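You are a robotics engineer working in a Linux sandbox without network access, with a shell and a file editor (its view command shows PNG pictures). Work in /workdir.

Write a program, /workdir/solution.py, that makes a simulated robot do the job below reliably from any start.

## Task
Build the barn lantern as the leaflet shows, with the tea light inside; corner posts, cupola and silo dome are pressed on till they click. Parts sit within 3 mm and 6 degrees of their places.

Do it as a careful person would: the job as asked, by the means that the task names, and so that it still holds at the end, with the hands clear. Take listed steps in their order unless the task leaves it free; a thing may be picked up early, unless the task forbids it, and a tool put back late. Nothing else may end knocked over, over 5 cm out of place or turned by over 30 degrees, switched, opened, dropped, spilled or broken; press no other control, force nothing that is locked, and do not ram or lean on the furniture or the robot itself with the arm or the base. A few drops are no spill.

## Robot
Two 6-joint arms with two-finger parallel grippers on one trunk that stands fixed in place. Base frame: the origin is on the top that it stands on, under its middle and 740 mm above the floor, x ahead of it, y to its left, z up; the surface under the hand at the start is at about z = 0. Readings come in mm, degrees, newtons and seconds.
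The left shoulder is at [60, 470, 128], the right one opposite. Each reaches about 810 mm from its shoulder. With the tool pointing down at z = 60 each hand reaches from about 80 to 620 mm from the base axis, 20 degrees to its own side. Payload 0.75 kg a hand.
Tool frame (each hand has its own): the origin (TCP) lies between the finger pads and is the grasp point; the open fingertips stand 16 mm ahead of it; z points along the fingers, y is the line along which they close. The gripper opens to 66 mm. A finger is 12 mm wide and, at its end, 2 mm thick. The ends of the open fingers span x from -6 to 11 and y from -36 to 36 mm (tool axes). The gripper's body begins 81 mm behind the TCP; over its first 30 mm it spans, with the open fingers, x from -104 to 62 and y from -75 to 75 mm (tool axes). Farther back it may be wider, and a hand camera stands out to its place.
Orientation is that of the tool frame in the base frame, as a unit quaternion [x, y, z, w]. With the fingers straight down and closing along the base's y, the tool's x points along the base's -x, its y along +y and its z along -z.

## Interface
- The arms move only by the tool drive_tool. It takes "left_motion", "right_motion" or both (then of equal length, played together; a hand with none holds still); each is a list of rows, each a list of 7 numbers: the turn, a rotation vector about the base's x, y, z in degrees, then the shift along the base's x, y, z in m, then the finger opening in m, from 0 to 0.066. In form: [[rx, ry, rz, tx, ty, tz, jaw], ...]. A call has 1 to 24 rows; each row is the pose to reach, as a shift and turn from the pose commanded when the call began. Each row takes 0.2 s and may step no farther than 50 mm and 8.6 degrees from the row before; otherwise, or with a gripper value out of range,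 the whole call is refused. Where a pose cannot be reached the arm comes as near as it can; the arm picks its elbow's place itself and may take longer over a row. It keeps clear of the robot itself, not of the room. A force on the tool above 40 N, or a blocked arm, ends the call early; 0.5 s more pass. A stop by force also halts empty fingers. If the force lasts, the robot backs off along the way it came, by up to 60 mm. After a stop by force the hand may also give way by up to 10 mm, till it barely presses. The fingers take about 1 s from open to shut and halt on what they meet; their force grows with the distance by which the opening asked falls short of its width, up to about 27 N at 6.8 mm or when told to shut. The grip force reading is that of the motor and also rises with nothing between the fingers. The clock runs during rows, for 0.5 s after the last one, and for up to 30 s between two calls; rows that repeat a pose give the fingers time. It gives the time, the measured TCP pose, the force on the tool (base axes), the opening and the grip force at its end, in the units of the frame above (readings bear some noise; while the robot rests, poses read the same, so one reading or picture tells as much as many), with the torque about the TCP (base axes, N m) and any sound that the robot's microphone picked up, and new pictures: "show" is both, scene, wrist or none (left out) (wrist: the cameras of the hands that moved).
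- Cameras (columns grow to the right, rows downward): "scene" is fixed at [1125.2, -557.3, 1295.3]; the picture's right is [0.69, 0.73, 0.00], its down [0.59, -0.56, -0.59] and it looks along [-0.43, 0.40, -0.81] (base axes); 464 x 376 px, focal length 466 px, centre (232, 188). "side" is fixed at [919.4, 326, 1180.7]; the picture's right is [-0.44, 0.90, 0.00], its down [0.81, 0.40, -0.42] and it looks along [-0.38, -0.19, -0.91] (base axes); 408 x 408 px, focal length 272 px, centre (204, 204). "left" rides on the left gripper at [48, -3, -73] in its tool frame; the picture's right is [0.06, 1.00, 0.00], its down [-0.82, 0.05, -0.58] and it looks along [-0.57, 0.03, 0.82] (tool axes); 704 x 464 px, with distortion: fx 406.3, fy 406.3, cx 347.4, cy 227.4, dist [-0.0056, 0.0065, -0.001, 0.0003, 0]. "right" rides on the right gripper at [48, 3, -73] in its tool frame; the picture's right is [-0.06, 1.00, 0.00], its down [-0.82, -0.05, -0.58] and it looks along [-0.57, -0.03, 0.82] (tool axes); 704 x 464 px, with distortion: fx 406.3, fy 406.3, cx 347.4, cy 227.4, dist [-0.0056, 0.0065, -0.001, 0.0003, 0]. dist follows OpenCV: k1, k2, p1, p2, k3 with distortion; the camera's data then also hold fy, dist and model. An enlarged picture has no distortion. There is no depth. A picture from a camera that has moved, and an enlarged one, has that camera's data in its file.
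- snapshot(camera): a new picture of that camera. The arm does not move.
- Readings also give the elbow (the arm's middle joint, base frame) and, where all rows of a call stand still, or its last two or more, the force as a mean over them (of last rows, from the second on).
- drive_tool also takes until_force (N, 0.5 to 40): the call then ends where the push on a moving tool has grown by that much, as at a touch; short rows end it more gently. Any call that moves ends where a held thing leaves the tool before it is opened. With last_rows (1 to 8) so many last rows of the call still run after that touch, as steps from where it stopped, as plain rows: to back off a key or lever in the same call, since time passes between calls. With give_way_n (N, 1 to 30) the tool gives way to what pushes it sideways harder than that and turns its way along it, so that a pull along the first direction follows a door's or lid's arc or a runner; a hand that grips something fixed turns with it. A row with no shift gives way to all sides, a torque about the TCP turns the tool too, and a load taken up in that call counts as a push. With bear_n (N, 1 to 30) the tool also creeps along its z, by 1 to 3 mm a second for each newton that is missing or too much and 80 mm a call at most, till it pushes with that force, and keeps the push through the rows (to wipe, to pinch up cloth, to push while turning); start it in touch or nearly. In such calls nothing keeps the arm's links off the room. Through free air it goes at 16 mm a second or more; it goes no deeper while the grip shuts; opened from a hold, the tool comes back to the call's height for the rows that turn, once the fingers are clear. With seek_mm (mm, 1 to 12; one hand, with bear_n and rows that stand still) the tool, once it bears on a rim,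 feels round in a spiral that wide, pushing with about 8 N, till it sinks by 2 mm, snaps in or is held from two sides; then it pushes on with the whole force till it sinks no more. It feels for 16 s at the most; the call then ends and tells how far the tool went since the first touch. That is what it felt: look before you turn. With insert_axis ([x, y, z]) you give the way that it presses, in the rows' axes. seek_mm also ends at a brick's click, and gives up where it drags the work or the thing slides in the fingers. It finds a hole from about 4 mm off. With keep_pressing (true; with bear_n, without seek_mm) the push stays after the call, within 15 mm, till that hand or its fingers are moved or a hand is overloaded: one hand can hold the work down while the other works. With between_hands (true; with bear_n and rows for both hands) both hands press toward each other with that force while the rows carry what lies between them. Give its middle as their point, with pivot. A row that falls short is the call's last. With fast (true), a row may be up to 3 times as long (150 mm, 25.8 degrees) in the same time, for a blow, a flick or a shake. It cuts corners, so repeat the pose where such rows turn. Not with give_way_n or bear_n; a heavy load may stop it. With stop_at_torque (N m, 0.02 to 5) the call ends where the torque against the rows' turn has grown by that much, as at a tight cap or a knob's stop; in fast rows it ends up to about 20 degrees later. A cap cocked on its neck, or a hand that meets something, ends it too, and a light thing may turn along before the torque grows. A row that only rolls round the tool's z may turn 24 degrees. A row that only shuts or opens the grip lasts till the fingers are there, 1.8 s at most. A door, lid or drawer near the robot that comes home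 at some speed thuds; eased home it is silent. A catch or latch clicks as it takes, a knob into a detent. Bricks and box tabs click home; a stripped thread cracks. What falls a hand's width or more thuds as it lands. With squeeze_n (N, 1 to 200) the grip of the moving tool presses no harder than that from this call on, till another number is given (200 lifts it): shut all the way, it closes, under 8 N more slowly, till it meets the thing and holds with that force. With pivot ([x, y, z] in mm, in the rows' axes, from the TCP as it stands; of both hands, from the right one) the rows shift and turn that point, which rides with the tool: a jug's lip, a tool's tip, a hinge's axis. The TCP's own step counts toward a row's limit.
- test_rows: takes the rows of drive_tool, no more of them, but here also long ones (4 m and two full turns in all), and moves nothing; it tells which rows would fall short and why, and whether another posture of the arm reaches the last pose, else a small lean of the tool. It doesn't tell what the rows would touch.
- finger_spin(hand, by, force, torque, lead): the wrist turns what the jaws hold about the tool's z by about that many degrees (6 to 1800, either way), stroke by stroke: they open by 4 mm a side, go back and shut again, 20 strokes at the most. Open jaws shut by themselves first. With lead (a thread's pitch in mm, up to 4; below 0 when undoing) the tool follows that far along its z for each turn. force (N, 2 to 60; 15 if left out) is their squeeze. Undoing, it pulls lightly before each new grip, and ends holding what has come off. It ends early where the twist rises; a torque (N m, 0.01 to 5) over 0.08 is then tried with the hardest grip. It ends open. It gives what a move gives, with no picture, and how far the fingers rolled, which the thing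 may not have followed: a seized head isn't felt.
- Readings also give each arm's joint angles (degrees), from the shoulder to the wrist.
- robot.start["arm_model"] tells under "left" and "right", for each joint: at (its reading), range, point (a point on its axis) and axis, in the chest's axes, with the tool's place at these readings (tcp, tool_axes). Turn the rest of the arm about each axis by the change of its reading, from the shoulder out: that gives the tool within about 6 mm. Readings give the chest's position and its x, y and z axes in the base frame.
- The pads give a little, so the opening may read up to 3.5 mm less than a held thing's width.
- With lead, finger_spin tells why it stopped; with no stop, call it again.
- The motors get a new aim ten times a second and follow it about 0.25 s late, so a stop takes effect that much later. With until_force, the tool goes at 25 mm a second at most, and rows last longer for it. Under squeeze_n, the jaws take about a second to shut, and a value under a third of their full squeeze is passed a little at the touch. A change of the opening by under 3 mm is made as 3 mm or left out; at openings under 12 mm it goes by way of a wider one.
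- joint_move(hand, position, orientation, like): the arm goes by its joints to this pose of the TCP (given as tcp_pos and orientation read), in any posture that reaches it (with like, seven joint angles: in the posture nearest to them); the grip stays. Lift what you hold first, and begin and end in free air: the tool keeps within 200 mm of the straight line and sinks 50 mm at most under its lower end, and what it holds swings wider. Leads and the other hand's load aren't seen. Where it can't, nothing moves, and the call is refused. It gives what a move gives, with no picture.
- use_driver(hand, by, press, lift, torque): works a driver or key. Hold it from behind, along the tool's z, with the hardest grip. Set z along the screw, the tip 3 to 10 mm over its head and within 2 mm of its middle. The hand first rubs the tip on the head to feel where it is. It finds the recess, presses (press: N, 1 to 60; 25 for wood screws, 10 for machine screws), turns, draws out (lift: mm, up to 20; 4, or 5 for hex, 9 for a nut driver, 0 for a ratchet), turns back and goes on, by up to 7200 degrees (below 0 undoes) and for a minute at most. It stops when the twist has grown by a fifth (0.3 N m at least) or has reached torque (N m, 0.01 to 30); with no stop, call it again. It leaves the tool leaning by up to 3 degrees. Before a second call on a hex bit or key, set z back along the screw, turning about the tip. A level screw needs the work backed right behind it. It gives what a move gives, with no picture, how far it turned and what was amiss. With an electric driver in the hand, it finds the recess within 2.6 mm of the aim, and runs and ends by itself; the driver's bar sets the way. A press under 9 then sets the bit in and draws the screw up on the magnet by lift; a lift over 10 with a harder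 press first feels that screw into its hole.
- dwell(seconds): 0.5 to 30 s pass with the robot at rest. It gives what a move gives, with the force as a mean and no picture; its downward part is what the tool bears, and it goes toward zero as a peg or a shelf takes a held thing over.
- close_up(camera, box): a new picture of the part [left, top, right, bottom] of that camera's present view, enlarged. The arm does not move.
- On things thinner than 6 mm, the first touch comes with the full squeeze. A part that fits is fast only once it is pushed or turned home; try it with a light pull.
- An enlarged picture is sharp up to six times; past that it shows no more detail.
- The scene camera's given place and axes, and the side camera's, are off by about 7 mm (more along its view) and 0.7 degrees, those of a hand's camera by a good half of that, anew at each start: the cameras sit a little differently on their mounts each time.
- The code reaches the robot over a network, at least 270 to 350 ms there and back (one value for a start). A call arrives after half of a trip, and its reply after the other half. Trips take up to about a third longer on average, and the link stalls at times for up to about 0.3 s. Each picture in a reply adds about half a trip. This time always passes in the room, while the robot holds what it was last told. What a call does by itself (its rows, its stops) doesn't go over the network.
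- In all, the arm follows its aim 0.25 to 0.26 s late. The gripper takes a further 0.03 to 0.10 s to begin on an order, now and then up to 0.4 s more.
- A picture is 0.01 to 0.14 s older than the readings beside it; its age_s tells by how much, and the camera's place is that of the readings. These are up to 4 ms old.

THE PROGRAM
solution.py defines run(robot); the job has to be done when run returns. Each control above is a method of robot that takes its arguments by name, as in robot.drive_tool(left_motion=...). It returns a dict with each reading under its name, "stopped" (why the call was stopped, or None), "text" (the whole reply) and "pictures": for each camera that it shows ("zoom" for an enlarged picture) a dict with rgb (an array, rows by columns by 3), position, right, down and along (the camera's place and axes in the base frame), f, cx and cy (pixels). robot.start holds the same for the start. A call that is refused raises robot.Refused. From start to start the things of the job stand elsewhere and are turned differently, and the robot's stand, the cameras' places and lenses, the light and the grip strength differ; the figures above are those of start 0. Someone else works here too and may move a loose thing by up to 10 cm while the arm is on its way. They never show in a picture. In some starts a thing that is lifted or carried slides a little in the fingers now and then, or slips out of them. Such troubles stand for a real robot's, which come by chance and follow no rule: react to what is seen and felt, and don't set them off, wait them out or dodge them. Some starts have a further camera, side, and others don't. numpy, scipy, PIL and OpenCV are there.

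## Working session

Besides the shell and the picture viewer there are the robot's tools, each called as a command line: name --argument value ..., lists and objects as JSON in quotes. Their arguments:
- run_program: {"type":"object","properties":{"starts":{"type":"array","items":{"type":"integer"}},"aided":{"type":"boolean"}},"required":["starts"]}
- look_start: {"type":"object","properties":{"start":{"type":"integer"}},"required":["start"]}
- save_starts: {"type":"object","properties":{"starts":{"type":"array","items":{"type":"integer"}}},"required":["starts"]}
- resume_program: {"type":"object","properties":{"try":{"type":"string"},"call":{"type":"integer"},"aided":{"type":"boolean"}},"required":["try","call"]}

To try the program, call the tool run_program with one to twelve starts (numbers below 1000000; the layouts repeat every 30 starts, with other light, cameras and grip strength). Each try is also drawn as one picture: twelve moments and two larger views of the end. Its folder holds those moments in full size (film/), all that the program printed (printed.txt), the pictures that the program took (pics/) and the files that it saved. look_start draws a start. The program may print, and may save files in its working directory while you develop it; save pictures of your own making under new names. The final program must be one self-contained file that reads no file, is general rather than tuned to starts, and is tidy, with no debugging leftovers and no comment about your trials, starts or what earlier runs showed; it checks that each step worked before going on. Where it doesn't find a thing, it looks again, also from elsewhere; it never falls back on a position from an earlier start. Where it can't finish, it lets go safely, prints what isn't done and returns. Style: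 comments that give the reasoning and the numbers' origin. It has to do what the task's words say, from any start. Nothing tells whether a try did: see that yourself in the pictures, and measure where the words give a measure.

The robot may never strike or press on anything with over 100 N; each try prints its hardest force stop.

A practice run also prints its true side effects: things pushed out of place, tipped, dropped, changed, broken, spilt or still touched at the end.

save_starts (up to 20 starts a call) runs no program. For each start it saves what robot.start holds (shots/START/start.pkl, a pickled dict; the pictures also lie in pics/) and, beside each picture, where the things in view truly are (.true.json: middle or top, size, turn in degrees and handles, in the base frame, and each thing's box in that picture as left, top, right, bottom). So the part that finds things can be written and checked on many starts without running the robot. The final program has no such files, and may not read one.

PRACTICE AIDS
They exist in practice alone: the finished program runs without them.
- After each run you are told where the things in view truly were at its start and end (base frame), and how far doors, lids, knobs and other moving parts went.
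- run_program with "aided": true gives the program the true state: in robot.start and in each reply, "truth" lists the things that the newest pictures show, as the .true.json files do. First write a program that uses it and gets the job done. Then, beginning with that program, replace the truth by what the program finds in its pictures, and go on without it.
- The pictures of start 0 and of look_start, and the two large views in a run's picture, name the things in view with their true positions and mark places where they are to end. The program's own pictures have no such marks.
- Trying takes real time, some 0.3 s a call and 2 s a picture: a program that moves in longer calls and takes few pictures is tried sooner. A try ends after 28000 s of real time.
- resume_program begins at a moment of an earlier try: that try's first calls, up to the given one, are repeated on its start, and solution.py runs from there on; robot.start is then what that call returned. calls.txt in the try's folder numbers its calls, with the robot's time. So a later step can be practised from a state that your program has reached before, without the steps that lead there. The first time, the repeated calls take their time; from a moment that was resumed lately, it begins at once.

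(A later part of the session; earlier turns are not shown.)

run_program --starts '[64,68,69,71,73,74,75,76,77,79]' --aided true

```text
start 64: the program ran to its end; ended at 2529 s after 1311 calls; force stops 0; side effects: none; picture: runs/027_start64/film.png
truly, at the start (base frame, mm): barn yard base middle [544.0, -41.0, 7.0], turned -114.0 degrees; led tea light middle [543.0, -283.0, 27.0], turned -9.0 degrees; barn side wall middle [467.0, -253.0, 40.0], turned 96.0 degrees; barn side wall middle [530.0, 171.0, 40.0], turned 84.0 degrees; barn door wall middle [442.0, -384.0, 60.0], turned 96.0 degrees; barn rear wall middle [505.0, 302.0, 60.0], turned 84.0 degrees; barn roof middle [369.0, -256.0, 43.0], turned -92.0 degrees; fish weather vane middle [353.0, 109.0, 15.0], turned 162.0 degrees; barn silo middle [427.0, 376.0, 58.0], turned -105.0 degrees; picket fence middle [455.0, 175.0, 28.0], turned 84.0 degrees; barn corner post middle [555.0, -404.0, 45.0], turned 96.0 degrees; barn corner post middle [618.0, 322.0, 45.0], turned 84.0 degrees; barn corner post middle [548.0, -350.0, 45.0], turned 96.0 degrees; barn corner post middle [612.0, 267.0, 45.0], turned 84.0 degrees; barn cupola middle [362.0, 207.0, 22.0], turned 116.0 degrees; silo dome middle [629.0, 185.0, 20.0], turned -93.0 degrees
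truly, at the end (base frame, mm): barn yard base middle [429.0, -63.0, 7.0], turned 110.0 degrees; led tea light middle [439.0, -89.0, 24.0], turned 113.0 degrees; barn side wall middle [424.0, -49.0, 47.0], turned 21.0 degrees; barn side wall middle [453.0, -128.0, 47.0], turned -160.0 degrees; barn door wall middle [481.0, -73.0, 67.0], turned 110.0 degrees; barn rear wall middle [395.0, -105.0, 67.0], turned -70.0 degrees; barn roof middle [439.0, -89.0, 107.0], turned -70.0 degrees; fish weather vane middle [438.0, -89.0, 173.0], turned 110.0 degrees; barn silo middle [387.0, -12.0, 55.0], turned -11.0 degrees; picket fence middle [452.0, 12.0, 25.0], turned 110.0 degrees; barn corner post middle [381.0, -66.0, 42.0], turned 110.0 degrees; barn corner post middle [410.0, -145.0, 42.0], turned -160.0 degrees; barn corner post middle [467.0, -34.0, 42.0], turned -160.0 degrees; barn corner post middle [496.0, -112.0, 42.0], turned -160.0 degrees; barn cupola middle [439.0, -89.0, 152.0], turned 99.0 degrees; silo dome middle [387.0, -12.0, 109.0], turned 154.0 degrees
seats 15 setbacks 0
MB 364 cpu 506 wall 3808

start 68: the program ran to its end; ended at 2260 s after 1261 calls; force stops 0; side effects: none; picture: runs/027_start68/film.png
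truly, at the start (base frame, mm): barn yard base middle [436.0, 150.0, 7.0], turned -2.0 degrees; led tea light middle [571.0, -38.0, 27.0], turned -28.0 degrees; barn side wall middle [533.0, -65.0, 40.0], turned 93.0 degrees; barn side wall middle [472.0, 358.0, 40.0], turned 100.0 degrees; barn door wall middle [499.0, -194.0, 60.0], turned 93.0 degrees; barn rear wall middle [411.0, 476.0, 60.0], turned 100.0 degrees; barn roof middle [421.0, -91.0, 43.0], turned 93.0 degrees; fish weather vane middle [282.0, 331.0, 15.0], turned -16.0 degrees; barn silo middle [352.0, 486.0, 58.0], turned 48.0 degrees; picket fence middle [399.0, 340.0, 28.0], turned 100.0 degrees; barn corner post middle [611.0, -221.0, 45.0], turned 93.0 degrees; barn corner post middle [513.0, 527.0, 45.0], turned 100.0 degrees; barn corner post middle [608.0, -167.0, 45.0], turned 93.0 degrees; barn corner post middle [523.0, 473.0, 45.0], turned 100.0 degrees; barn cupola middle [286.0, 286.0, 14.0], turned 152.0 degrees; silo dome middle [576.0, 299.0, 17.0], turned -25.0 degrees
truly, at the end (base frame, mm): barn yard base middle [375.0, 100.0, 7.0], turned 88.0 degrees; led tea light middle [374.0, 73.0, 24.0], turned -109.0 degrees; barn side wall middle [372.0, 31.0, 47.0], turned -2.0 degrees; barn side wall middle [376.0, 115.0, 47.0], turned -2.0 degrees; barn door wall middle [420.0, 70.0, 67.0], turned 88.0 degrees; barn rear wall middle [328.0, 74.0, 67.0], turned 88.0 degrees; barn roof middle [375.0, 72.0, 107.0], turned -92.0 degrees; fish weather vane middle [374.0, 72.0, 173.0], turned 88.0 degrees; barn silo middle [356.0, 162.0, 55.0], turned -33.0 degrees; picket fence middle [426.0, 160.0, 25.0], turned -92.0 degrees; barn corner post middle [326.0, 32.0, 42.0], turned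 178.0 degrees; barn corner post middle [422.0, 113.0, 42.0], turned 88.0 degrees; barn corner post middle [418.0, 29.0, 42.0], turned 178.0 degrees; barn corner post middle [330.0, 116.0, 42.0], turned 88.0 degrees; barn cupola middle [375.0, 72.0, 152.0], turned 39.0 degrees; silo dome middle [356.0, 162.0, 109.0], turned 136.0 degrees
seats 15 setbacks 1
MB 382 cpu 456 wall 3595

start 69: the program ran to its end; ended at 2244 s after 1236 calls; force stops 0; side effects: none; picture: runs/027_start69/film.png
truly, at the start (base frame, mm): barn yard base middle [460.0, -55.0, 7.0], turned 172.0 degrees; led tea light middle [542.0, -240.0, 27.0], turned -147.0 degrees; barn side wall middle [468.0, -228.0, 40.0], turned 84.0 degrees; barn side wall middle [551.0, 177.0, 40.0], turned 80.0 degrees; barn door wall middle [414.0, -350.0, 60.0], turned 84.0 degrees; barn rear wall middle [533.0, 309.0, 60.0], turned 80.0 degrees; barn roof middle [321.0, -367.0, 38.0], turned 88.0 degrees; fish weather vane middle [353.0, 318.0, 15.0], turned 164.0 degrees; barn silo middle [417.0, 388.0, 58.0], turned 80.0 degrees; picket fence middle [476.0, 186.0, 28.0], turned 80.0 degrees; barn corner post middle [520.0, -394.0, 45.0], turned 84.0 degrees; barn corner post middle [648.0, 323.0, 45.0], turned 80.0 degrees; barn corner post middle [526.0, -339.0, 45.0], turned 84.0 degrees; barn corner post middle [638.0, 269.0, 45.0], turned 80.0 degrees; barn cupola middle [390.0, 173.0, 22.0], turned 35.0 degrees; silo dome middle [665.0, 135.0, 17.0], turned 150.0 degrees
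truly, at the end (base frame, mm): barn yard base middle [358.0, 15.0, 7.0], turned 86.0 degrees; led tea light middle [357.0, -12.0, 24.0], turned -83.0 degrees; barn side wall middle [354.0, -54.0, 47.0], turned 176.0 degrees; barn side wall middle [359.0, 29.0, 47.0], turned 176.0 degrees; barn door wall middle [402.0, -16.0, 67.0], turned -94.0 degrees; barn rear wall middle [310.0, -10.0, 67.0], turned -94.0 degrees; barn roof middle [357.0, -13.0, 107.0], turned 86.0 degrees; fish weather vane middle [357.0, -12.0, 173.0], turned 87.0 degrees; barn silo middle [340.0, 79.0, 55.0], turned 113.0 degrees; picket fence middle [411.0, 74.0, 25.0], turned 86.0 degrees; barn corner post middle [308.0, -51.0, 42.0], turned 86.0 degrees; barn corner post middle [313.0, 33.0, 42.0], turned -4.0 degrees; barn corner post middle [400.0, -57.0, 42.0], turned -4.0 degrees; barn corner post middle [405.0, 26.0, 42.0], turned -4.0 degrees; barn cupola middle [357.0, -13.0, 152.0], turned 123.0 degrees; silo dome middle [340.0, 79.0, 109.0], turned -78.0 degrees
seats 15 setbacks 1
MB 357 cpu 316 wall 3321

start 71: the program ran to its end; ended at 2097 s after 1203 calls; force stops 0; side effects: none; picture: runs/027_start71/film.png
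truly, at the start (base frame, mm): barn yard base middle [477.0, 26.0, 7.0], turned -22.0 degrees; led tea light middle [574.0, -134.0, 27.0], turned 23.0 degrees; barn side wall middle [516.0, -184.0, 40.0], turned 80.0 degrees; barn side wall middle [558.0, 206.0, 40.0], turned 84.0 degrees; barn door wall middle [455.0, -303.0, 60.0], turned 80.0 degrees; barn rear wall middle [532.0, 337.0, 60.0], turned 84.0 degrees; barn roof middle [401.0, -185.0, 43.0], turned 80.0 degrees; barn silo middle [433.0, 340.0, 58.0], turned -112.0 degrees; picket fence middle [482.0, 210.0, 28.0], turned 84.0 degrees; barn corner post middle [557.0, -354.0, 45.0], turned 80.0 degrees; barn corner post middle [645.0, 357.0, 45.0], turned 84.0 degrees; barn corner post middle [567.0, -300.0, 45.0], turned 80.0 degrees; barn corner post middle [639.0, 303.0, 45.0], turned 84.0 degrees; barn cupola middle [354.0, 265.0, 14.0], turned -162.0 degrees; silo dome middle [657.0, 193.0, 20.0], turned 14.0 degrees; hand towel middle [323.0, -668.0, -75.0], its own corners [[447.0, -675.0, -186.0], [204.0, -636.0, -179.0], [208.0, -661.0, -186.0], [444.0, -692.0, -179.0]], 8% lying open
truly, at the end (base frame, mm): barn yard base middle [398.0, 24.0, 7.0], turned 84.0 degrees; led tea light middle [395.0, -3.0, 24.0], turned 56.0 degrees; barn side wall middle [390.0, -46.0, 47.0], turned 174.0 degrees; barn side wall middle [399.0, 38.0, 47.0], turned -6.0 degrees; barn door wall middle [441.0, -9.0, 67.0], turned -96.0 degrees; barn rear wall middle [349.0, 1.0, 67.0], turned 84.0 degrees; barn roof middle [395.0, -4.0, 107.0], turned -96.0 degrees; fish weather vane middle [395.0, -4.0, 173.0], turned 84.0 degrees; barn silo middle [383.0, 88.0, 55.0], turned 179.0 degrees; picket fence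 middle [453.0, 80.0, 25.0], turned 84.0 degrees; barn corner post middle [436.0, -51.0, 42.0], turned 84.0 degrees; barn corner post middle [354.0, 43.0, 42.0], turned 84.0 degrees; barn corner post middle [345.0, -41.0, 42.0], turned 173.0 degrees; barn corner post middle [445.0, 33.0, 42.0], turned 84.0 degrees; barn cupola middle [395.0, -4.0, 152.0], turned 175.0 degrees; silo dome middle [383.0, 88.0, 109.0], turned -72.0 degrees
seats 15 setbacks 0
MB 352 cpu 237 wall 3038

start 73: the program ran to its end; ended at 2379 s after 1317 calls; force stops 0; side effects: none; picture: runs/027_start73/film.png
truly, at the start (base frame, mm): barn yard base middle [569.0, 92.0, 7.0], turned 174.0 degrees; led tea light middle [475.0, -77.0, 23.0], turned 6.0 degrees; barn side wall middle [576.0, -137.0, 40.0], turned 100.0 degrees; barn side wall middle [535.0, 272.0, 40.0], turned 95.0 degrees; barn door wall middle [560.0, -269.0, 60.0], turned 100.0 degrees; barn rear wall middle [484.0, 395.0, 60.0], turned 95.0 degrees; barn roof middle [469.0, -177.0, 43.0], turned 100.0 degrees; fish weather vane middle [287.0, 348.0, 15.0], turned 70.0 degrees; barn silo middle [387.0, 363.0, 58.0], turned -96.0 degrees; picket fence middle [460.0, 261.0, 28.0], turned 95.0 degrees; barn corner post middle [674.0, -282.0, 45.0], turned 100.0 degrees; barn corner post middle [591.0, 437.0, 45.0], turned 95.0 degrees; barn corner post middle [664.0, -228.0, 45.0], turned 100.0 degrees; barn corner post middle [596.0, 383.0, 45.0], turned 95.0 degrees; barn cupola middle [351.0, 225.0, 14.0], turned 98.0 degrees; silo dome middle [652.0, 330.0, 17.0], turned 120.0 degrees
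truly, at the end (base frame, mm): barn yard base middle [395.0, 13.0, 7.0], turned 99.0 degrees; led tea light middle [399.0, -14.0, 24.0], turned -11.0 degrees; barn side wall middle [406.0, -55.0, 47.0], turned 9.0 degrees; barn side wall middle [393.0, 27.0, 47.0], turned -171.0 degrees; barn door wall middle [445.0, -7.0, 67.0], turned 99.0 degrees; barn rear wall middle [354.0, -22.0, 67.0], turned 99.0 degrees; barn roof middle [399.0, -15.0, 107.0], turned 99.0 degrees; fish weather vane middle [399.0, -14.0, 173.0], turned 99.0 degrees; barn silo middle [363.0, 72.0, 55.0], turned -165.0 degrees; picket fence middle [432.0, 82.0, 25.0], turned -81.0 degrees; barn corner post middle [361.0, -63.0, 42.0], turned -171.0 degrees; barn corner post middle [438.0, 35.0, 42.0], turned 9.0 degrees; barn corner post middle [451.0, -48.0, 42.0], turned -171.0 degrees; barn cupola middle [399.0, -15.0, 152.0], turned 82.0 degrees; silo dome middle [363.0, 72.0, 109.0], turned -17.0 degrees; barn lantern parts board middle [493.0, 334.0, 10.0], turned 95.0 degrees
seats 15 setbacks 0
MB 363 cpu 286 wall 3473

start 74: the program ran to its end; ended at 2341 s after 1257 calls; force stops 0; side effects: none; picture: runs/027_start74/film.png
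truly, at the start (base frame, mm): barn yard base middle [559.0, -57.0, 7.0], turned -164.0 degrees; led tea light middle [584.0, -231.0, 27.0], turned -4.0 degrees; barn side wall middle [488.0, -265.0, 40.0], turned 84.0 degrees; barn side wall middle [579.0, 142.0, 40.0], turned 84.0 degrees; barn door wall middle [436.0, -388.0, 60.0], turned 84.0 degrees; barn rear wall middle [553.0, 273.0, 60.0], turned 84.0 degrees; barn roof middle [334.0, -384.0, 43.0], turned -134.0 degrees; fish weather vane middle [432.0, 97.0, 23.0], turned -3.0 degrees; barn silo middle [490.0, 331.0, 58.0], turned -177.0 degrees; picket fence middle [504.0, 145.0, 28.0], turned 84.0 degrees; barn corner post middle [542.0, -431.0, 45.0], turned 84.0 degrees; barn corner post middle [666.0, 294.0, 45.0], turned 84.0 degrees; barn corner post middle [547.0, -377.0, 45.0], turned 84.0 degrees; barn corner post middle [660.0, 239.0, 45.0], turned 84.0 degrees; barn cupola middle [350.0, 250.0, 14.0], turned -62.0 degrees; silo dome middle [647.0, 164.0, 20.0], turned 63.0 degrees
truly, at the end (base frame, mm): barn yard base middle [425.0, -55.0, 7.0], turned 79.0 degrees; led tea light middle [420.0, -82.0, 24.0], turned 170.0 degrees; barn side wall middle [428.0, -41.0, 47.0], turned 169.0 degrees; barn side wall middle [412.0, -123.0, 47.0], turned -11.0 degrees; barn door wall middle [465.0, -92.0, 67.0], turned -101.0 degrees; barn rear wall middle [375.0, -73.0, 67.0], turned 79.0 degrees; barn roof middle [419.0, -82.0, 107.0], turned -102.0 degrees; fish weather vane middle [419.0, -81.0, 173.0], turned 79.0 degrees; barn silo middle [415.0, 11.0, 55.0], turned -15.0 degrees; picket fence middle [484.0, -4.0, 25.0], turned 78.0 degrees; barn corner post middle [382.0, -32.0,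 42.0], turned 169.0 degrees; barn corner post middle [366.0, -114.0, 42.0], turned 169.0 degrees; barn corner post middle [473.0, -50.0, 42.0], turned -101.0 degrees; barn corner post middle [456.0, -132.0, 42.0], turned 169.0 degrees; barn cupola middle [419.0, -82.0, 152.0], turned 107.0 degrees; silo dome middle [415.0, 11.0, 109.0], turned 4.0 degrees
seats 15 setbacks 0
MB 354 cpu 412 wall 3597

start 75: the program ran to its end; ended at 2095 s after 1166 calls; force stops 0; side effects: none; picture: runs/027_start75/film.png
truly, at the start (base frame, mm): barn yard base middle [557.0, 171.0, 7.0], turned -176.0 degrees; led tea light middle [630.0, -62.0, 27.0], turned 73.0 degrees; barn side wall middle [536.0, -71.0, 40.0], turned 111.0 degrees; barn side wall middle [506.0, 361.0, 40.0], turned 96.0 degrees; barn door wall middle [544.0, -203.0, 60.0], turned 111.0 degrees; barn rear wall middle [453.0, 483.0, 60.0], turned 96.0 degrees; barn roof middle [424.0, -89.0, 38.0], turned 114.0 degrees; fish weather vane middle [277.0, 436.0, 15.0], turned 174.0 degrees; barn silo middle [369.0, 493.0, 58.0], turned 63.0 degrees; picket fence middle [432.0, 348.0, 28.0], turned 96.0 degrees; barn corner post middle [658.0, -196.0, 45.0], turned 111.0 degrees; barn corner post middle [559.0, 527.0, 45.0], turned 96.0 degrees; barn corner post middle [639.0, -144.0, 45.0], turned 111.0 degrees; barn corner post middle [565.0, 473.0, 45.0], turned 96.0 degrees; barn cupola middle [340.0, 324.0, 22.0], turned 9.0 degrees; silo dome middle [606.0, 367.0, 20.0], turned 71.0 degrees
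truly, at the end (base frame, mm): barn yard base middle [409.0, 103.0, 7.0], turned 57.0 degrees; led tea light middle [394.0, 80.0, 24.0], turned 126.0 degrees; barn side wall middle [371.0, 44.0, 47.0], turned 147.0 degrees; barn side wall middle [416.0, 115.0, 47.0], turned -33.0 degrees; barn door wall middle [432.0, 55.0, 67.0], turned 57.0 degrees; barn rear wall middle [355.0, 105.0, 67.0], turned 57.0 degrees; barn roof middle [393.0, 80.0, 107.0], turned 57.0 degrees; fish weather vane middle [394.0, 81.0, 173.0], turned 57.0 degrees; barn silo middle [424.0, 167.0, 55.0], turned 19.0 degrees; picket fence middle [483.0, 129.0, 25.0], turned 58.0 degrees; barn corner post middle [332.0, 69.0, 42.0], turned 147.0 degrees; barn corner post middle [455.0, 90.0, 42.0], turned 57.0 degrees; barn corner post middle [409.0, 20.0, 42.0], turned 147.0 degrees; barn corner post middle [377.0, 140.0, 42.0], turned 57.0 degrees; barn cupola middle [393.0, 80.0, 152.0], turned 43.0 degrees; silo dome middle [424.0, 167.0, 109.0], turned 48.0 degrees
seats 15 setbacks 1
MB 370 cpu 366 wall 3273

start 76: the program ran to its end; ended at 2509 s after 1320 calls; force stops 0; side effects: none; picture: runs/027_start76/film.png
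truly, at the start (base frame, mm): barn yard base middle [582.0, 93.0, 7.0], turned -82.0 degrees; led tea light middle [567.0, -204.0, 27.0], turned -106.0 degrees; barn side wall middle [541.0, -113.0, 40.0], turned 100.0 degrees; barn side wall middle [527.0, 288.0, 40.0], turned 94.0 degrees; barn door wall middle [524.0, -245.0, 60.0], turned 100.0 degrees; barn rear wall middle [479.0, 412.0, 60.0], turned 94.0 degrees; barn roof middle [441.0, -231.0, 43.0], turned 4.0 degrees; fish weather vane middle [310.0, 376.0, 4.0], turned -95.0 degrees; barn silo middle [440.0, 548.0, 21.0], turned 2.0 degrees; picket fence middle [453.0, 278.0, 28.0], turned 94.0 degrees; barn corner post middle [638.0, -258.0, 45.0], turned 100.0 degrees; barn corner post middle [587.0, 452.0, 45.0], turned 94.0 degrees; barn corner post middle [628.0, -204.0, 45.0], turned 100.0 degrees; barn corner post middle [590.0, 397.0, 45.0], turned 94.0 degrees; barn cupola middle [393.0, 307.0, 22.0], turned -107.0 degrees; silo dome middle [624.0, 332.0, 20.0], turned -143.0 degrees
truly, at the end (base frame, mm): barn yard base middle [401.0, 72.0, 7.0], turned 81.0 degrees; led tea light middle [397.0, 44.0, 24.0], turned -19.0 degrees; barn side wall middle [390.0, 3.0, 47.0], turned -9.0 degrees; barn side wall middle [403.0, 86.0, 47.0], turned 171.0 degrees; barn door wall middle [443.0, 37.0, 67.0], turned 81.0 degrees; barn rear wall middle [351.0, 51.0, 67.0], turned 81.0 degrees; barn roof middle [395.0, 44.0, 107.0], turned -99.0 degrees; fish weather vane middle [395.0, 45.0, 173.0], turned 82.0 degrees; barn silo middle [390.0, 136.0, 55.0], turned -175.0 degrees; picket fence middle [459.0, 125.0, 25.0], turned -99.0 degrees; barn corner post middle [345.0, 10.0, 42.0], turned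 171.0 degrees; barn corner post middle [358.0, 93.0, 42.0], turned 81.0 degrees; barn corner post middle [436.0, -5.0, 42.0], turned 171.0 degrees; barn corner post middle [449.0, 78.0, 42.0], turned 171.0 degrees; barn cupola middle [395.0, 44.0, 152.0], turned 82.0 degrees; silo dome middle [390.0, 136.0, 109.0], turned 106.0 degrees
seats 15 setbacks 1
MB 365 cpu 424 wall 3837

start 77: the program ran to its end; ended at 2120 s after 1195 calls; force stops 0; side effects: none; picture: runs/027_start77/film.png
truly, at the start (base frame, mm): barn yard base middle [565.0, -60.0, 7.0], turned 14.0 degrees; led tea light middle [602.0, -361.0, 23.0], turned -133.0 degrees; barn side wall middle [493.0, -245.0, 40.0], turned 83.0 degrees; barn side wall middle [563.0, 174.0, 40.0], turned 81.0 degrees; barn door wall middle [437.0, -366.0, 60.0], turned 83.0 degrees; barn rear wall middle [544.0, 306.0, 60.0], turned 81.0 degrees; barn roof middle [378.0, -251.0, 43.0], turned 83.0 degrees; fish weather vane middle [422.0, 156.0, 23.0], turned 83.0 degrees; barn silo middle [588.0, 264.0, 58.0], turned -39.0 degrees; picket fence middle [489.0, 181.0, 28.0], turned 81.0 degrees; barn corner post middle [542.0, -413.0, 45.0], turned 83.0 degrees; barn corner post middle [658.0, 321.0, 45.0], turned 81.0 degrees; barn corner post middle [549.0, -358.0, 45.0], turned 83.0 degrees; barn corner post middle [649.0, 267.0, 45.0], turned 81.0 degrees; barn cupola middle [376.0, 231.0, 14.0], turned 56.0 degrees; silo dome middle [645.0, 170.0, 20.0], turned 121.0 degrees
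truly, at the end (base frame, mm): barn yard base middle [389.0, -14.0, 7.0], turned 73.0 degrees; led tea light middle [382.0, -41.0, 24.0], turned -55.0 degrees; barn side wall middle [369.0, -82.0, 47.0], turned 163.0 degrees; barn side wall middle [393.0, -1.0, 47.0], turned 163.0 degrees; barn door wall middle [425.0, -54.0, 67.0], turned 73.0 degrees; barn rear wall middle [337.0, -28.0, 67.0], turned -107.0 degrees; barn roof middle [381.0, -41.0, 107.0], turned 73.0 degrees; fish weather vane middle [381.0, -41.0, 173.0], turned 74.0 degrees; barn silo middle [386.0, 51.0, 55.0], turned -80.0 degrees; picket fence middle [453.0, 31.0, 25.0], turned 73.0 degrees; barn corner post middle [325.0, -68.0, 42.0], turned 164.0 degrees; barn corner post middle [349.0, 12.0, 42.0], turned -17.0 degrees; barn corner post middle [413.0, -95.0, 42.0], turned -107.0 degrees; barn corner post middle [437.0, -14.0, 42.0], turned 74.0 degrees; barn cupola middle [381.0, -41.0, 152.0], turned 83.0 degrees; silo dome middle [386.0, 51.0, 109.0], turned 39.0 degrees
seats 15 setbacks 0
MB 367 cpu 262 wall 3215

start 79: the program ran to its end; ended at 3211 s after 1548 calls; force stops 0; side effects: none; picture: runs/027_start79/film.png
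truly, at the start (base frame, mm): barn yard base middle [560.0, 88.0, 7.0], turned -13.0 degrees; led tea light middle [629.0, -149.0, 27.0], turned -90.0 degrees; barn side wall middle [564.0, -113.0, 40.0], turned 99.0 degrees; barn side wall middle [523.0, 279.0, 40.0], turned 96.0 degrees; barn door wall middle [545.0, -245.0, 60.0], turned 99.0 degrees; barn rear wall middle [469.0, 401.0, 60.0], turned 96.0 degrees; barn roof middle [451.0, -193.0, 43.0], turned 6.0 degrees; fish weather vane middle [356.0, 195.0, 23.0], turned -96.0 degrees; barn silo middle [409.0, 446.0, 58.0], turned 73.0 degrees; picket fence middle [449.0, 266.0, 28.0], turned 96.0 degrees; barn corner post middle [658.0, -260.0, 45.0], turned 99.0 degrees; barn corner post middle [574.0, 446.0, 45.0], turned 96.0 degrees; barn corner post middle [650.0, -205.0, 45.0], turned 99.0 degrees; barn corner post middle [580.0, 391.0, 45.0], turned 96.0 degrees; barn cupola middle [329.0, 246.0, 14.0], turned -118.0 degrees; silo dome middle [581.0, 312.0, 20.0], turned 76.0 degrees
truly, at the end (base frame, mm): barn yard base middle [442.0, 59.0, 7.0], turned 62.0 degrees; led tea light middle [430.0, 34.0, 24.0], turned 26.0 degrees; barn side wall middle [409.0, -2.0, 47.0], turned 152.0 degrees; barn side wall middle [450.0, 71.0, 47.0], turned 152.0 degrees; barn door wall middle [470.0, 12.0, 67.0], turned 62.0 degrees; barn rear wall middle [389.0, 56.0, 67.0], turned 62.0 degrees; barn roof middle [429.0, 34.0, 107.0], turned 62.0 degrees; fish weather vane middle [177.0, 427.0, 4.0], turned -102.0 degrees; barn silo middle [409.0, 446.0, 58.0], turned 73.0 degrees; picket fence middle [448.0, 266.0, 28.0], turned 96.0 degrees; barn corner post middle [450.0, -25.0, 42.0], turned -118.0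 degrees; barn corner post middle [408.0, 93.0, 42.0], turned 151.0 degrees; barn corner post middle [490.0, 50.0, 42.0], turned -118.0 degrees; barn corner post middle [369.0, 19.0, 42.0], turned 151.0 degrees; barn cupola middle [429.0, 34.0, 152.0], turned 175.0 degrees; silo dome middle [581.0, 312.0, 20.0], turned 76.0 degrees
seats 11 setbacks 15
MB 361 cpu 834 wall 4757
```

```bash
cd /workdir; for s in 68 69 75 76; do echo == $s; grep -E "PRINT|TRAY|STOP|SEEK|EXC|FAILED" runs/027_start$s/notes.txt | cut -c1-200; done; echo == 79;  sed -n '/STEP vane/,$p' runs/027_start79/notes.txt | cut -c1-210 | head -130; cat tmp/sim106.txt | cut -c1-400
```

```text
== 68
 111  256.3   gauge roof FAILED ag 0.35 v4 t7 chg [0. 0. 0. 0. 0. 0.] err [-6.9 69.  -0.1] tilt 0/0
 111  256.3 SEEK roof
 181  466.5 PRINT Setback: no hand can take the tea light to its seat.
== 69
1095 1964.3 PRINT Setback: the left arm has stopped: row 7 (row 7: joint 5 at its end (1 is at the shoulder); short by 4.0 mm and 0.0 degrees).
== 75
 109  282.4 PRINT Setback: the base is not to be seen.
== 76
 187  477.8 PRINT Setback: the tea light is no longer where it was.
 192  492.9 SEEK tea light
== 79
1100 2301.6 STEP vane 1
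1111 2321.7   gauge vane  ag 0.88 v4 t2 chg [-0.3  1.5  2.6  0.2  0.3  0.2] err [ 4.  -0.2 -0.6] tilt 0/0
1111 2321.7 CARRY vane left cost 1.63 slant 15 from [360. 195.  22.] to [433.  36. 174.] 
1115 2327.3   aim vane [ 0.1  0.4 -0. ] pts 424 0.90
1118 2330.7   aim vane [0.1 0.2 0.1] pts 459 0.88
1120 2335.7   picked vane gap 41.10 off [-0.6  0.7  0.7]
1135 2369.9   gauge vane  ag 0.86 v6 t7 chg [-0.3 -1.9 -3.  10.  -1.3 -2.8] err [ 4.2 -0.8  0.2] tilt 12/11 seat [  3.7  -0.4  29.3   1.  -11.4   0.4] base [ 0.4 -0.  -0.1]
1135 2369.9 PRINT Setback: the seat of the vane has got out of reach.
1143 2395.7   base at [447.  58.   7.] 62 chg [ 0.3 -0.2  0.   0.  -0.   0.1] err [ 4.7 -0.5  0.1] tilt 0/0
1143 2395.7 PRINT Setback: the seat of the vane has got out of reach.
1155 2422.5   gauge vane  ag 0.90 v6 t2 chg [-1.4 -0.1 -2.4 -0.6 -5.6  0.1] err [ 4.1 -0.1 -0. ] tilt 5/5 seat [ 0.1  1.2 27.6  5.2  0.7 -1. ] base [0. 0. 0.]
1160 2426.2   gauge vane  ag 0.88 v4 t2 chg [-0.1 -0.   0.2  0.1  0.   0.1] err [ 4.  -0.6 -0.5] tilt 1/1 seat [-0.1 -1.1 15.  -0.4 -0.  -0.4] base [0. 0. 0.]
1167 2435.6   sink  (0.8 0.4 15.2) (1.3 0.3 14.1) (0.9 -0.1 12.7) (0.3 0.4 11.0) (0.1 -0.1 9.5) (0.1 0.2 7.4) f3
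1175 2443.8   sink  (0.1 0.2 7.4) (0.5 0.3 6.3) ..3.. (-0.1 0.3 1.6) (-0.6 -0.1 0.3) (-0.3 -0.3 0.2) (-0.2 -0.3 0.2 p1) f6
1179 2443.8   gauge vane  ag 0.89 v4 t2 chg [-0.1  0.1  0.1 -0.1 -0.3 -0. ] err [ 4.5 -0.2 -0.4] tilt 0/1 seat [ 0.  -0.5  0.2 -0.   0.2  0.1] base [0. 0. 0.]
1182 2451.7 STEP vane 1
1193 2469.9   gauge vane FAILED ag 0.28 v4 t7 chg [0. 0. 0. 0. 0. 0.] err [-15.2  18.1  18.5] tilt 0/99
1193 2469.9   locate vane 0.89 [380. 175.   3.] err [ 4.9 -0.8 -0.9] tilt 99/99
1193 2469.9   gauge vane  ag 0.89 v4 t2 chg [-0.1 -0.  -0.1  0.   0.  -0. ] err [ 4.9 -0.8 -0.9] tilt 99/99
1193 2469.9 PRINT Setback: no hand can take the vane to its seat.
1194 2493.4 STEP vane 1
1203 2508.3   gauge vane  ag 0.84 v4 t7 chg [ 0.3  0.8  0.9  0.3 -0.  -0.2] err [5.2 0.  0. ] tilt 99/99
1203 2508.3 CARRY vane left cost 5.79 slant 100 from [380. 176.   4.] to [280. 325.   5.] DETOUR
1207 2534.5   aim vane [-0.6 -0.5 -0.1] pts 398 0.82
1210 2537.9   aim vane [-0.6 -0.2  0.2] pts 307 0.87
1213 2543.4   picked vane gap 8.80 off [-0.5 -0.6 -0.5]
1225 2560.9   gauge vane  ag 0.93 v6 t2 chg [ 0.7  0.   0.4 -0.3 -0.1  0.1] err [ 3.7 -0.3  0.3] tilt 98/99 seat [ 0.7 21.1 -5.3  0.2 -0.1  0.5] base [0. 0. 0.]
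1230 2564.7   gauge vane  ag 0.93 v4 t2 chg [ 0.1 -0.1  0.  -0.  -0.1 -0. ] err [ 2.8  0.1 -0.2] tilt 98/99 seat [ 0.1 12.1 -1.9  0.2 -0.2  0.1] base [0. 0. 0.]
1234 2570.8   sink  (-0.0 0.2 10.6) (-0.1 -0.2 8.3) (0.5 -0.7 6.2) (0.6 -0.8 3.9) f4
1239 2575.9   sink  (0.6 -0.8 3.9) (1.0 -0.9 0.9) (0.5 -0.7 -0.6) (0.4 -1.0 -1.3) (0.4 -1.0 -1.5) (0.1 -1.1 -1.9 p1) f10
1243 2575.9   gauge vane  ag 0.92 v4 t2 chg [ 0.2 -0.  -1.  -0.5 -6.7  0.1] err [ 3.  -0.2 -0.2] tilt 91/92 seat [-1.2 -1.6  0.1 -6.7  0.2  0.3] base [0. 0. 0.]
1256 2611.2   gauge vane  ag 0.88 v4 t2 chg [ 2.1  0.1 -1.6 -0.2  8.  -0.5] err [ 4.5  0.1 -0.7] tilt 99/99
1256 2611.2 CARRY vane left cost 5.70 slant 100 from [282. 324.   3.] to [280. 325.   5.] DETOUR
1262 2651.7   aim vane [-0.2 -0.1  0.1] pts 427 0.82
1265 2654.9   aim vane [-0.1 -0.   0.2] pts 473 0.83
1267 2659.4   picked vane gap 8.80 off [-0.3 -0.3 -0.2]
1279 2675.2   gauge vane  ag 0.90 v6 t2 chg [-0.6  0.5 -0.4  0.5 -0.1  0.2] err [ 4.3 -0.2 -0.3] tilt 98/98 seat [-1.2 21.7 -3.7 -0.2 -0.1  0.7] base [0. 0. 0.]
1284 2678.9   gauge vane  ag 0.90 v4 t2 chg [ 0.1  0.   0.  -0.1  0.2 -0. ] err [ 4.5 -0.6 -0.3] tilt 98/98 seat [-0.5 11.8 -1.2 -0.5 -0.3  0.1] base [0. 0. 0.]
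1291 2688.0   sink  (-0.9 -0.4 10.7) (-0.5 -0.7 8.9) (-0.5 -0.6 7.5) (-0.3 -0.5 5.9) (0.5 -0.6 4.4) (-0.1 -0.2 2.0) f4
1295 2692.3   sink  (-0.1 -0.2 2.0) (0.3 -0.6 -0.1) (0.5 -0.7 -0.6) (0.2 -0.7 -1.4 p1) (0.2 -0.8 -1.8 p1) f13
1299 2692.3   gauge vane  ag 0.88 v4 t2 chg [ 0.   0.  -1.2  0.3  7.7  0. ] err [ 4.6 -0.5 -0.6] tilt 90/90 seat [-0.5 -2.2  0.8 -7.9  0.3  0.4] base [0. 0. 0.]
1312 2723.5   gauge vane  ag 0.88 v4 t2 chg [ 0.8  0.3 -0.6  0.   8.3  0.1] err [ 4.1 -0.5  0.2] tilt 99/99
1312 2723.5 CARRY vane left cost 6.10 slant 65 from [281. 324.   4.] to [432.  35. 173.] 
1317 2753.9   aim vane [ 0.5  0.  -0.8] pts 467 0.88
1320 2757.3   aim vane [ 0.6 -0.2 -0.8] pts 473 0.88
1323 2762.8   picked vane gap 8.80 off [ 0.5  0.4 -0.4]
1336 2788.8   gauge vane  ag 0.88 v6 t2 chg [ 0.   0.6 -0.8 -0.6 -0.7  0.3] err [ 3.9 -0.7  0.1] tilt 0/0 seat [-0.4  1.8 27.1  0.4  0.1 -0.2] base [ 0.1 -0.1 -0. ]
1341 2793.2   gauge vane  ag 0.90 v4 t2 chg [ 0.  -0.1  0.2  0.   0.  -0. ] err [ 3.9 -0.5  0.5] tilt 0/1 seat [ 0.7  0.1 16.7 -0.1  0.1 -0.1] base [-0.1  0.1  0. ]
1346 2800.6   sink  (-0.3 0.2 14.7) (-0.0 0.4 11.9) (-0.1 0.2 9.2) (-0.4 0.4 6.4) f4
1353 2807.8   sink  (-0.4 0.4 6.4) (0.5 0.3 3.2 p1) ..2.. (0.0 -0.2 -0.6 p3) (0.0 0.1 -0.6 p3) (-0.1 0.2 -0.6 p5) (0.2 -0.4 -0.6 p7) f9
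1357 2807.8   gauge vane  ag 0.90 v4 t2 chg [-0.  -0.   0.1 -0.1 -0.2  0. ] err [ 4.7 -1.  -0.3] tilt 0/1 seat [-0.4 -0.  -0.1 -0.4 -0.4  0.1] base [-0.2 -1.   0. ]
1360 2815.8 STEP vane 1
1372 2841.7   gauge vane  ag 0.89 v4 t2 chg [-0.3 -0.9  0.4  0.6 -0.1 -0.5] err [ 4.1 -0.9 -0.4] tilt 0/0
1372 2841.7 CARRY vane left cost 1.76 slant 15 from [432.  33. 173.] to [205. 425.  15.] DETOUR
1378 2860.1   aim vane [ 1.1  0.1 -0.1] pts 291 0.95
1381 2863.3   aim vane [ 1.  -0.1 -0.1] pts 406 0.95
1383 2867.4   picked vane gap 2.90 off [ 1.  -0.4  2. ]
1390 2878.7   gauge vane  ag 0.97 v3 t2 chg [-0.1  0.  -1.9 -0.1 -6.9 -0.1] err [ 3.3 -0.4  1.2] tilt 7/0 seat [-3.7 -0.5 24.4 -0.3  6.8  0.1] base [0. 0. 0.]
1395 2882.4   gauge vane  ag 0.93 v4 t2 chg [ 0.  -0.  -0.1  0.  -0.2  0. ] err [ 3.5 -0.6  1.6] tilt 0/7 seat [ 1.5 -0.3 11.6  0.  -0.1 -0.2] base [0. 0. 0.]
1401 2890.7   sink  (0.1 0.0 10.6) (0.4 0.7 8.4) (0.4 0.2 6.0) (-0.2 0.7 4.1) (0.5 0.2 2.7) f3
1404 2893.8   sink  (0.5 0.2 2.7) (1.0 -0.4 1.7) (0.9 -0.5 1.3) (1.0 -0.3 1.3 p1) f14
1408 2893.8   gauge vane  ag 0.92 v4 t2 chg [ 0.   0.  -0.  -0.  -0.6 -0. ] err [ 4.  -1.   1.4] tilt 1/7 seat [-0.6 -1.   1.5 -0.3  0.6  0.1] base [0. 0. 0.]
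1419 2915.4   gauge vane FAILED ag 0.24 v4 t7 chg [0. 0. 0. 0. 0. 0.] err [29.1 -2.2 12.3] tilt 1/99
1419 2915.4   locate vane 0.00 [206. 425.  16.] err [29.1 -2.2 12.3] tilt 1/99
1419 2915.4 PRINT Setback: the vane is no longer where it was.
1420 2926.2 STEP vane 1
1422 2926.2 SEEK vane
1432 2942.2   locate vane 0.90 [181. 425.   3.] err [ 3.9 -1.6 -0.6] tilt 98/99
1433 2947.8 TEXT left hand out of reach, approached as far as the arm can: row 14 (row 14: the arm would meet the robot's body; short by 19.0 mm and 6.0 degrees)
1433 2947.8 PRINT Setback: the left arm has stopped: row 14 (row 14: the arm would meet the robot's body; short by 19.0 mm and 6.0 degrees).
1435 2952.6 STEP vane 1
1437 2952.6 SEEK vane
1448 2977.4   locate vane 0.87 [181. 426.   4.] err [ 3.9 -1.4 -0.5] tilt 97/99
1449 2983.4 TEXT left hand out of reach, approached as far as the arm can: row 14 (row 14: the arm would meet the robot's body; short by 18.0 mm and 5.0 degrees)
1449 2983.4 PRINT Setback: the left arm has stopped: row 14 (row 14: the arm would meet the robot's body; short by 18.0 mm and 5.0 degrees).
1451 2988.1 STEP vane 1
1453 2988.1 SEEK vane
1463 3006.4   locate vane 0.91 [181. 425.   3.] err [ 3.9 -1.7 -0.6] tilt 98/99
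1464 3012.3 TEXT left hand out of reach, approached as far as the arm can: row 14 (row 14: the arm would meet the robot's body; short by 17.0 mm and 5.0 degrees)
1464 3012.3 PRINT Setback: the left arm has stopped: row 14 (row 14: the arm would meet the robot's body; short by 17.0 mm and 5.0 degrees).
1466 3017.0 STEP vane 1
1468 3017.0 SEEK vane
1478 3042.3   locate vane 0.93 [181. 425.   4.] err [ 4.1 -1.5 -0.2] tilt 99/99
1479 3048.2 TEXT left hand out of reach, approached as far as the arm can: row 14 (row 14: the arm would meet the robot's body; short by 16.0 mm and 5.0 degrees)
1479 3048.2 PRINT Setback: the left arm has stopped: row 14 (row 14: the arm would meet the robot's body; short by 16.0 mm and 5.0 degrees).
1481 3052.9 STEP vane 1
1483 3052.9 SEEK vane
1494 3080.7   locate vane 0.92 [182. 425.   5.] err [ 4.6 -1.6  0.7] tilt 99/99
1495 3086.8 TEXT left hand out of reach, approached as far as the arm can: row 14 (row 14: the arm would meet the robot's body; short by 15.0 mm and 4.0 degrees)
1495 3086.8 PRINT Setback: the left arm has stopped: row 14 (row 14: the arm would meet the robot's body; short by 15.0 mm and 4.0 degrees).
1497 3091.7 STEP vane 1
1499 3091.7 SEEK vane
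1510 3115.8   locate vane 0.91 [181. 426.   4.] err [ 4.3 -1.4  0.2] tilt 98/99
1511 3122.0 TEXT left hand out of reach, approached as far as the arm can: row 14 (row 14: the arm would meet the robot's body; short by 17.0 mm and 5.0 degrees)
1511 3122.0 PRINT Setback: the left arm has stopped: row 14 (row 14: the arm would meet the robot's body; short by 17.0 mm and 5.0 degrees).
1513 3126.8 STEP vane 1
1515 3126.8 SEEK vane
1527 3152.7   locate vane 0.86 [181. 425.   4.] err [ 4.  -1.6 -0.3] tilt 98/99
1528 3158.6 TEXT left hand out of reach, approached as far as the arm can: row 14 (row 14: the arm would meet the robot's body; short by 16.0 mm and 4.0 degrees)
1528 3158.6 PRINT Setback: the left arm has stopped: row 14 (row 14: the arm would meet the robot's body; short by 16.0 mm and 4.0 degrees).
1530 3163.3 STEP vane 1
1532 3163.3 SEEK vane
1545 3200.0   locate vane 0.93 [181. 425.   4.] err [ 4.2 -1.6 -0. ] tilt 99/99
1546 3206.2 TEXT left hand out of reach, approached as far as the arm can: row 14 (row 14: the arm would meet the robot's body; short by 18.0 mm and 5.0 degrees)
1546 3206.2 PRINT Setback: the left arm has stopped: row 14 (row 14: the arm would meet the robot's body; short by 18.0 mm and 5.0 degrees).
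1548 3210.8 PRINT Giving up: the vane can't be fitted.
1548 3210.8 PRINT Not done: a vane is not in its place.
1548 3210.8 PRINT Not done: a silo is not in its place.
1548 3210.8 PRINT Not done: a dome is not in its place.
1548 3210.8 PRINT Not done: a fence is not in its place.
106 [tea  R->350,-41,71] (vane:l1.4/w4/0>0) dare dare dare FAIL no hand can take the dome to its seat 136s 384MB
```

```bash
cd /workdir && for f in runs/02[2-7]_*/notes.txt; do n=$(grep -c "CARRY vane" $f); if [ $n -gt 1 ]; then echo $f | cut -d/ -f2; grep -E "CARRY vane|picked vane|PRINT.*vane|vane FAILED" $f | awk '{$1="";$2="";print}' | sed -e 's/off .*//' -e 's/chg.*err//' -e 's/vane//' | tr -s ' ' | tr '\n' '|' | sed 's/| CARRY/\n CARRY/g' | cut -c1-170; echo; fi; done; echo; grep -h "picked vane" runs/02[2-7]_*/notes.txt | awk '{print int($6)}' | sort -n | uniq -c
```

```text
022_start13
 CARRY left cost 1.29 slant 10 from [300. 342. 15.] to [255. 350. 15.] DETOUR| picked gap 3.00 
 CARRY left cost 1.29 slant 25 from [256. 349. 15.] to [406. -33. 173.]| picked gap 2.90 |

022_start14
 CARRY left cost 3.70 slant 0 from [430. 91. 23.] to [430. 125. 23.] DETOUR| picked gap 2.90 
 CARRY left cost 3.75 slant 45 from [431. 125. 23.] to [427. -76. 174.]| picked gap 2.90 |

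022_start16
 CARRY left cost 5.61 slant 100 from [310. 376. 4.] to [405. 425. 13.] DETOUR| picked gap 8.90 
 CARRY left cost 5.90 slant 70 from [409. 424. 12.] to [412. 31. 173.]| picked gap 8.90 
 CARRY left cost 1.68 slant 20 from [412. 30. 173.] to [411. 30. 173.]| picked gap 41.00 |

022_start4
 CARRY left cost 2.66 slant 10 from [357. 105. 15.] to [505. 50. 15.] DETOUR| picked gap 40.90 
 CARRY right cost 1.88 slant 30 from [506. 47. 15.] to [366. -99. 173.]| picked gap 2.80 |

022_start6
 CARRY right cost 5.39 slant 90 from [332. 65. 4.] to [ 280. -475. 13.] DETOUR| picked gap 8.80 
 CARRY right cost 5.95 slant 70 from [ 280. -475. 12.] to [ 339. -116. 173.]| picked gap 8.80 
 CARRY right cost 0.37 slant 0 from [ 341. -116. 173.] to [ 341. -116. 173.]| picked gap 2.90 |

023_start35
 CARRY left cost 1.35 slant 10 from [317. 251. 15.] to [368. 26. 173.]| picked gap 40.60 | gauge FAILED ag 0.56 v6 t6 [ 0.2 -2.2 -4.8] tilt 0/10 seat [-0.3 0.1 30.1 0. 0.
 CARRY left cost 1.37 slant 15 from [318. 250. 15.] to [368. 25. 173.]| picked gap 41.40 |

023_start37
 CARRY left cost 2.16 slant 10 from [264. 318. 15.] to [205. 400. 15.] DETOUR| picked gap 2.90 
 CARRY left cost 2.18 slant 35 from [205. 399. 14.] to [422. -44. 174.]| picked gap 2.90 |

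024_start36
 CARRY left cost 5.67 slant 105 from [331. 65. 4.] to [230. 225. 5.] DETOUR| picked gap 8.80 
 CARRY left cost 6.33 slant 70 from [232. 225. 4.] to [339. -70. 173.]| picked gap 8.80 
 CARRY right cost 0.36 slant 0 from [340. -70. 173.] to [341. -70. 173.]| picked gap 2.80 |

024_start46
 CARRY left cost 6.03 slant 80 from [310. 376. 5.] to [397. 44. 173.]| picked gap 9.00 
 CARRY left cost 2.25 slant 25 from [398. 44. 173.] to [398. 42. 173.]| picked gap 43.50 |

025_start31
 CARRY left cost 2.16 slant 0 from [377. 96. 16.] to [305. 325. 15.] DETOUR| picked gap 2.80 
 CARRY left cost 2.17 slant 35 from [304. 324. 15.] to [421. -61. 174.]| picked gap 2.80 |

025_start34
 CARRY left cost 3.59 slant 5 from [356. 105. 15.] to [280. 375. 15.] DETOUR| picked gap 2.80 
 CARRY left cost 3.60 slant 35 from [281. 375. 16.] to [414. -31. 173.]| picked gap 41.60 |

025_start43
 CARRY left cost 1.16 slant 5 from [300. 341. 14.] to [405. 225. 23.] DETOUR| picked gap 2.90 
 CARRY left cost 1.18 slant 25 from [406. 224. 23.] to [402. -26. 173.]| picked gap 2.90 |

025_start44
 CARRY right cost 3.11 slant 35 from [429. 91. 23.] to [ 380. -325. 23.] DETOUR| picked gap 43.30 
 CARRY right cost 0.20 slant 5 from [ 381. -324. 23.] to [411. -95. 174.]| picked gap 3.00 |

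026_start49
 CARRY left cost 1.27 slant 0 from [360. 195. 24.] to [230. 350. 15.] DETOUR| picked gap 2.70 
 CARRY left cost 1.26 slant 10 from [231. 349. 16.] to [436. 55. 175.]| picked gap 41.40 |

026_start61
 CARRY left cost 2.18 slant 0 from [377. 97. 16.] to [305. 325. 15.] DETOUR| picked gap 2.90 
 CARRY left cost 2.18 slant 35 from [304. 326. 16.] to [418. -62. 173.]| picked gap 2.90 |

026_start66
 CARRY left cost 5.70 slant 105 from [332. 64. 4.] to [230. 225. 5.] DETOUR| picked gap 9.00 
 CARRY left cost 5.96 slant 70 from [231. 224. 4.] to [340. -71. 173.]| PRINT Setback: the is no longer where it was.| PRINT Setback: no hand can take the to its seat.| P
 CARRY left cost 8.96 slant 60 from [275. 136. 4.] to [340. -71. 173.]| picked gap 9.00 
 CARRY right cost 0.38 slant 0 from [340. -71. 173.] to [341. -72. 172.]| picked gap 2.90 |

026_start67
 CARRY left cost 2.16 slant 5 from [264. 318. 15.] to [380. 200. 23.] DETOUR| picked gap 2.90 
 CARRY left cost 2.16 slant 35 from [381. 199. 23.] to [417. -42. 173.]| picked gap 2.90 |

026_start70
 gauge FAILED ag 0.67 v4 t7 [ 52.1 -448.1 1. ] tilt 1/0| gauge FAILED ag 0.53 v4 t7 [ 182.7 -613.4 5.1] tilt 3/0| gauge FAILED ag 0.48 v4 t7 [ 171.3 -617.4 8. ] tilt 3/0|
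 CARRY left cost 2.11 slant 10 from [307. 310. 16.] to [355. 300. 15.] DETOUR| picked gap 41.10 
 CARRY left cost 1.63 slant 30 from [357. 298. 16.] to [405. -11. 173.]| picked gap 2.90 |

027_start64
 CARRY left cost 1.57 slant 5 from [356. 105. 15.] to [355. 75. 15.] DETOUR| picked gap 2.90 
 CARRY right cost 1.58 slant 15 from [355. 75. 15.] to [440. -94. 173.]| picked gap 2.90 |

027_start73
 CARRY left cost 1.95 slant 5 from [299. 342. 15.] to [255. 350. 15.] DETOUR| picked gap 2.90 
 CARRY left cost 1.97 slant 25 from [256. 350. 15.] to [404. -23. 173.]| picked gap 2.90 |

027_start74
 CARRY left cost 6.66 slant 0 from [429. 91. 23.] to [430. 125. 23.] DETOUR| picked gap 2.80 
 CARRY left cost 6.68 slant 55 from [430. 125. 23.] to [416. -87. 174.]| picked gap 2.80 |

027_start76
 CARRY left cost 8.03 slant 80 from [310. 377. 4.] to [396. 43. 173.]| picked gap 8.70 
 CARRY left cost 1.38 slant 15 from [396. 42. 172.] to [396. 43. 173.]| picked gap 41.40 |

027_start79
 CARRY left cost 1.63 slant 15 from [360. 195. 22.] to [433. 36. 174.]| picked gap 41.10 | PRINT Setback: the seat of the has got out of reach.| PRINT Setback: the seat o
 CARRY left cost 5.79 slant 100 from [380. 176. 4.] to [280. 325. 5.] DETOUR| picked gap 8.80 
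 CARRY left cost 5.70 slant 100 from [282. 324. 3.] to [280. 325. 5.] DETOUR| picked gap 8.80 
 CARRY left cost 6.10 slant 65 from [281. 324. 4.] to [432. 35. 173.]| picked gap 8.80 
 CARRY left cost 1.76 slant 15 from [432. 33. 173.] to [205. 425. 15.] DETOUR| picked gap 2.90 | gauge FAILED ag 0.24 v4 t7 [29.1 -2.2 12.3] tilt 1/99| PRINT Setback: the


     46 2
      7 3
     10 8
      3 9
      3 40
     10 41
      2 43
```

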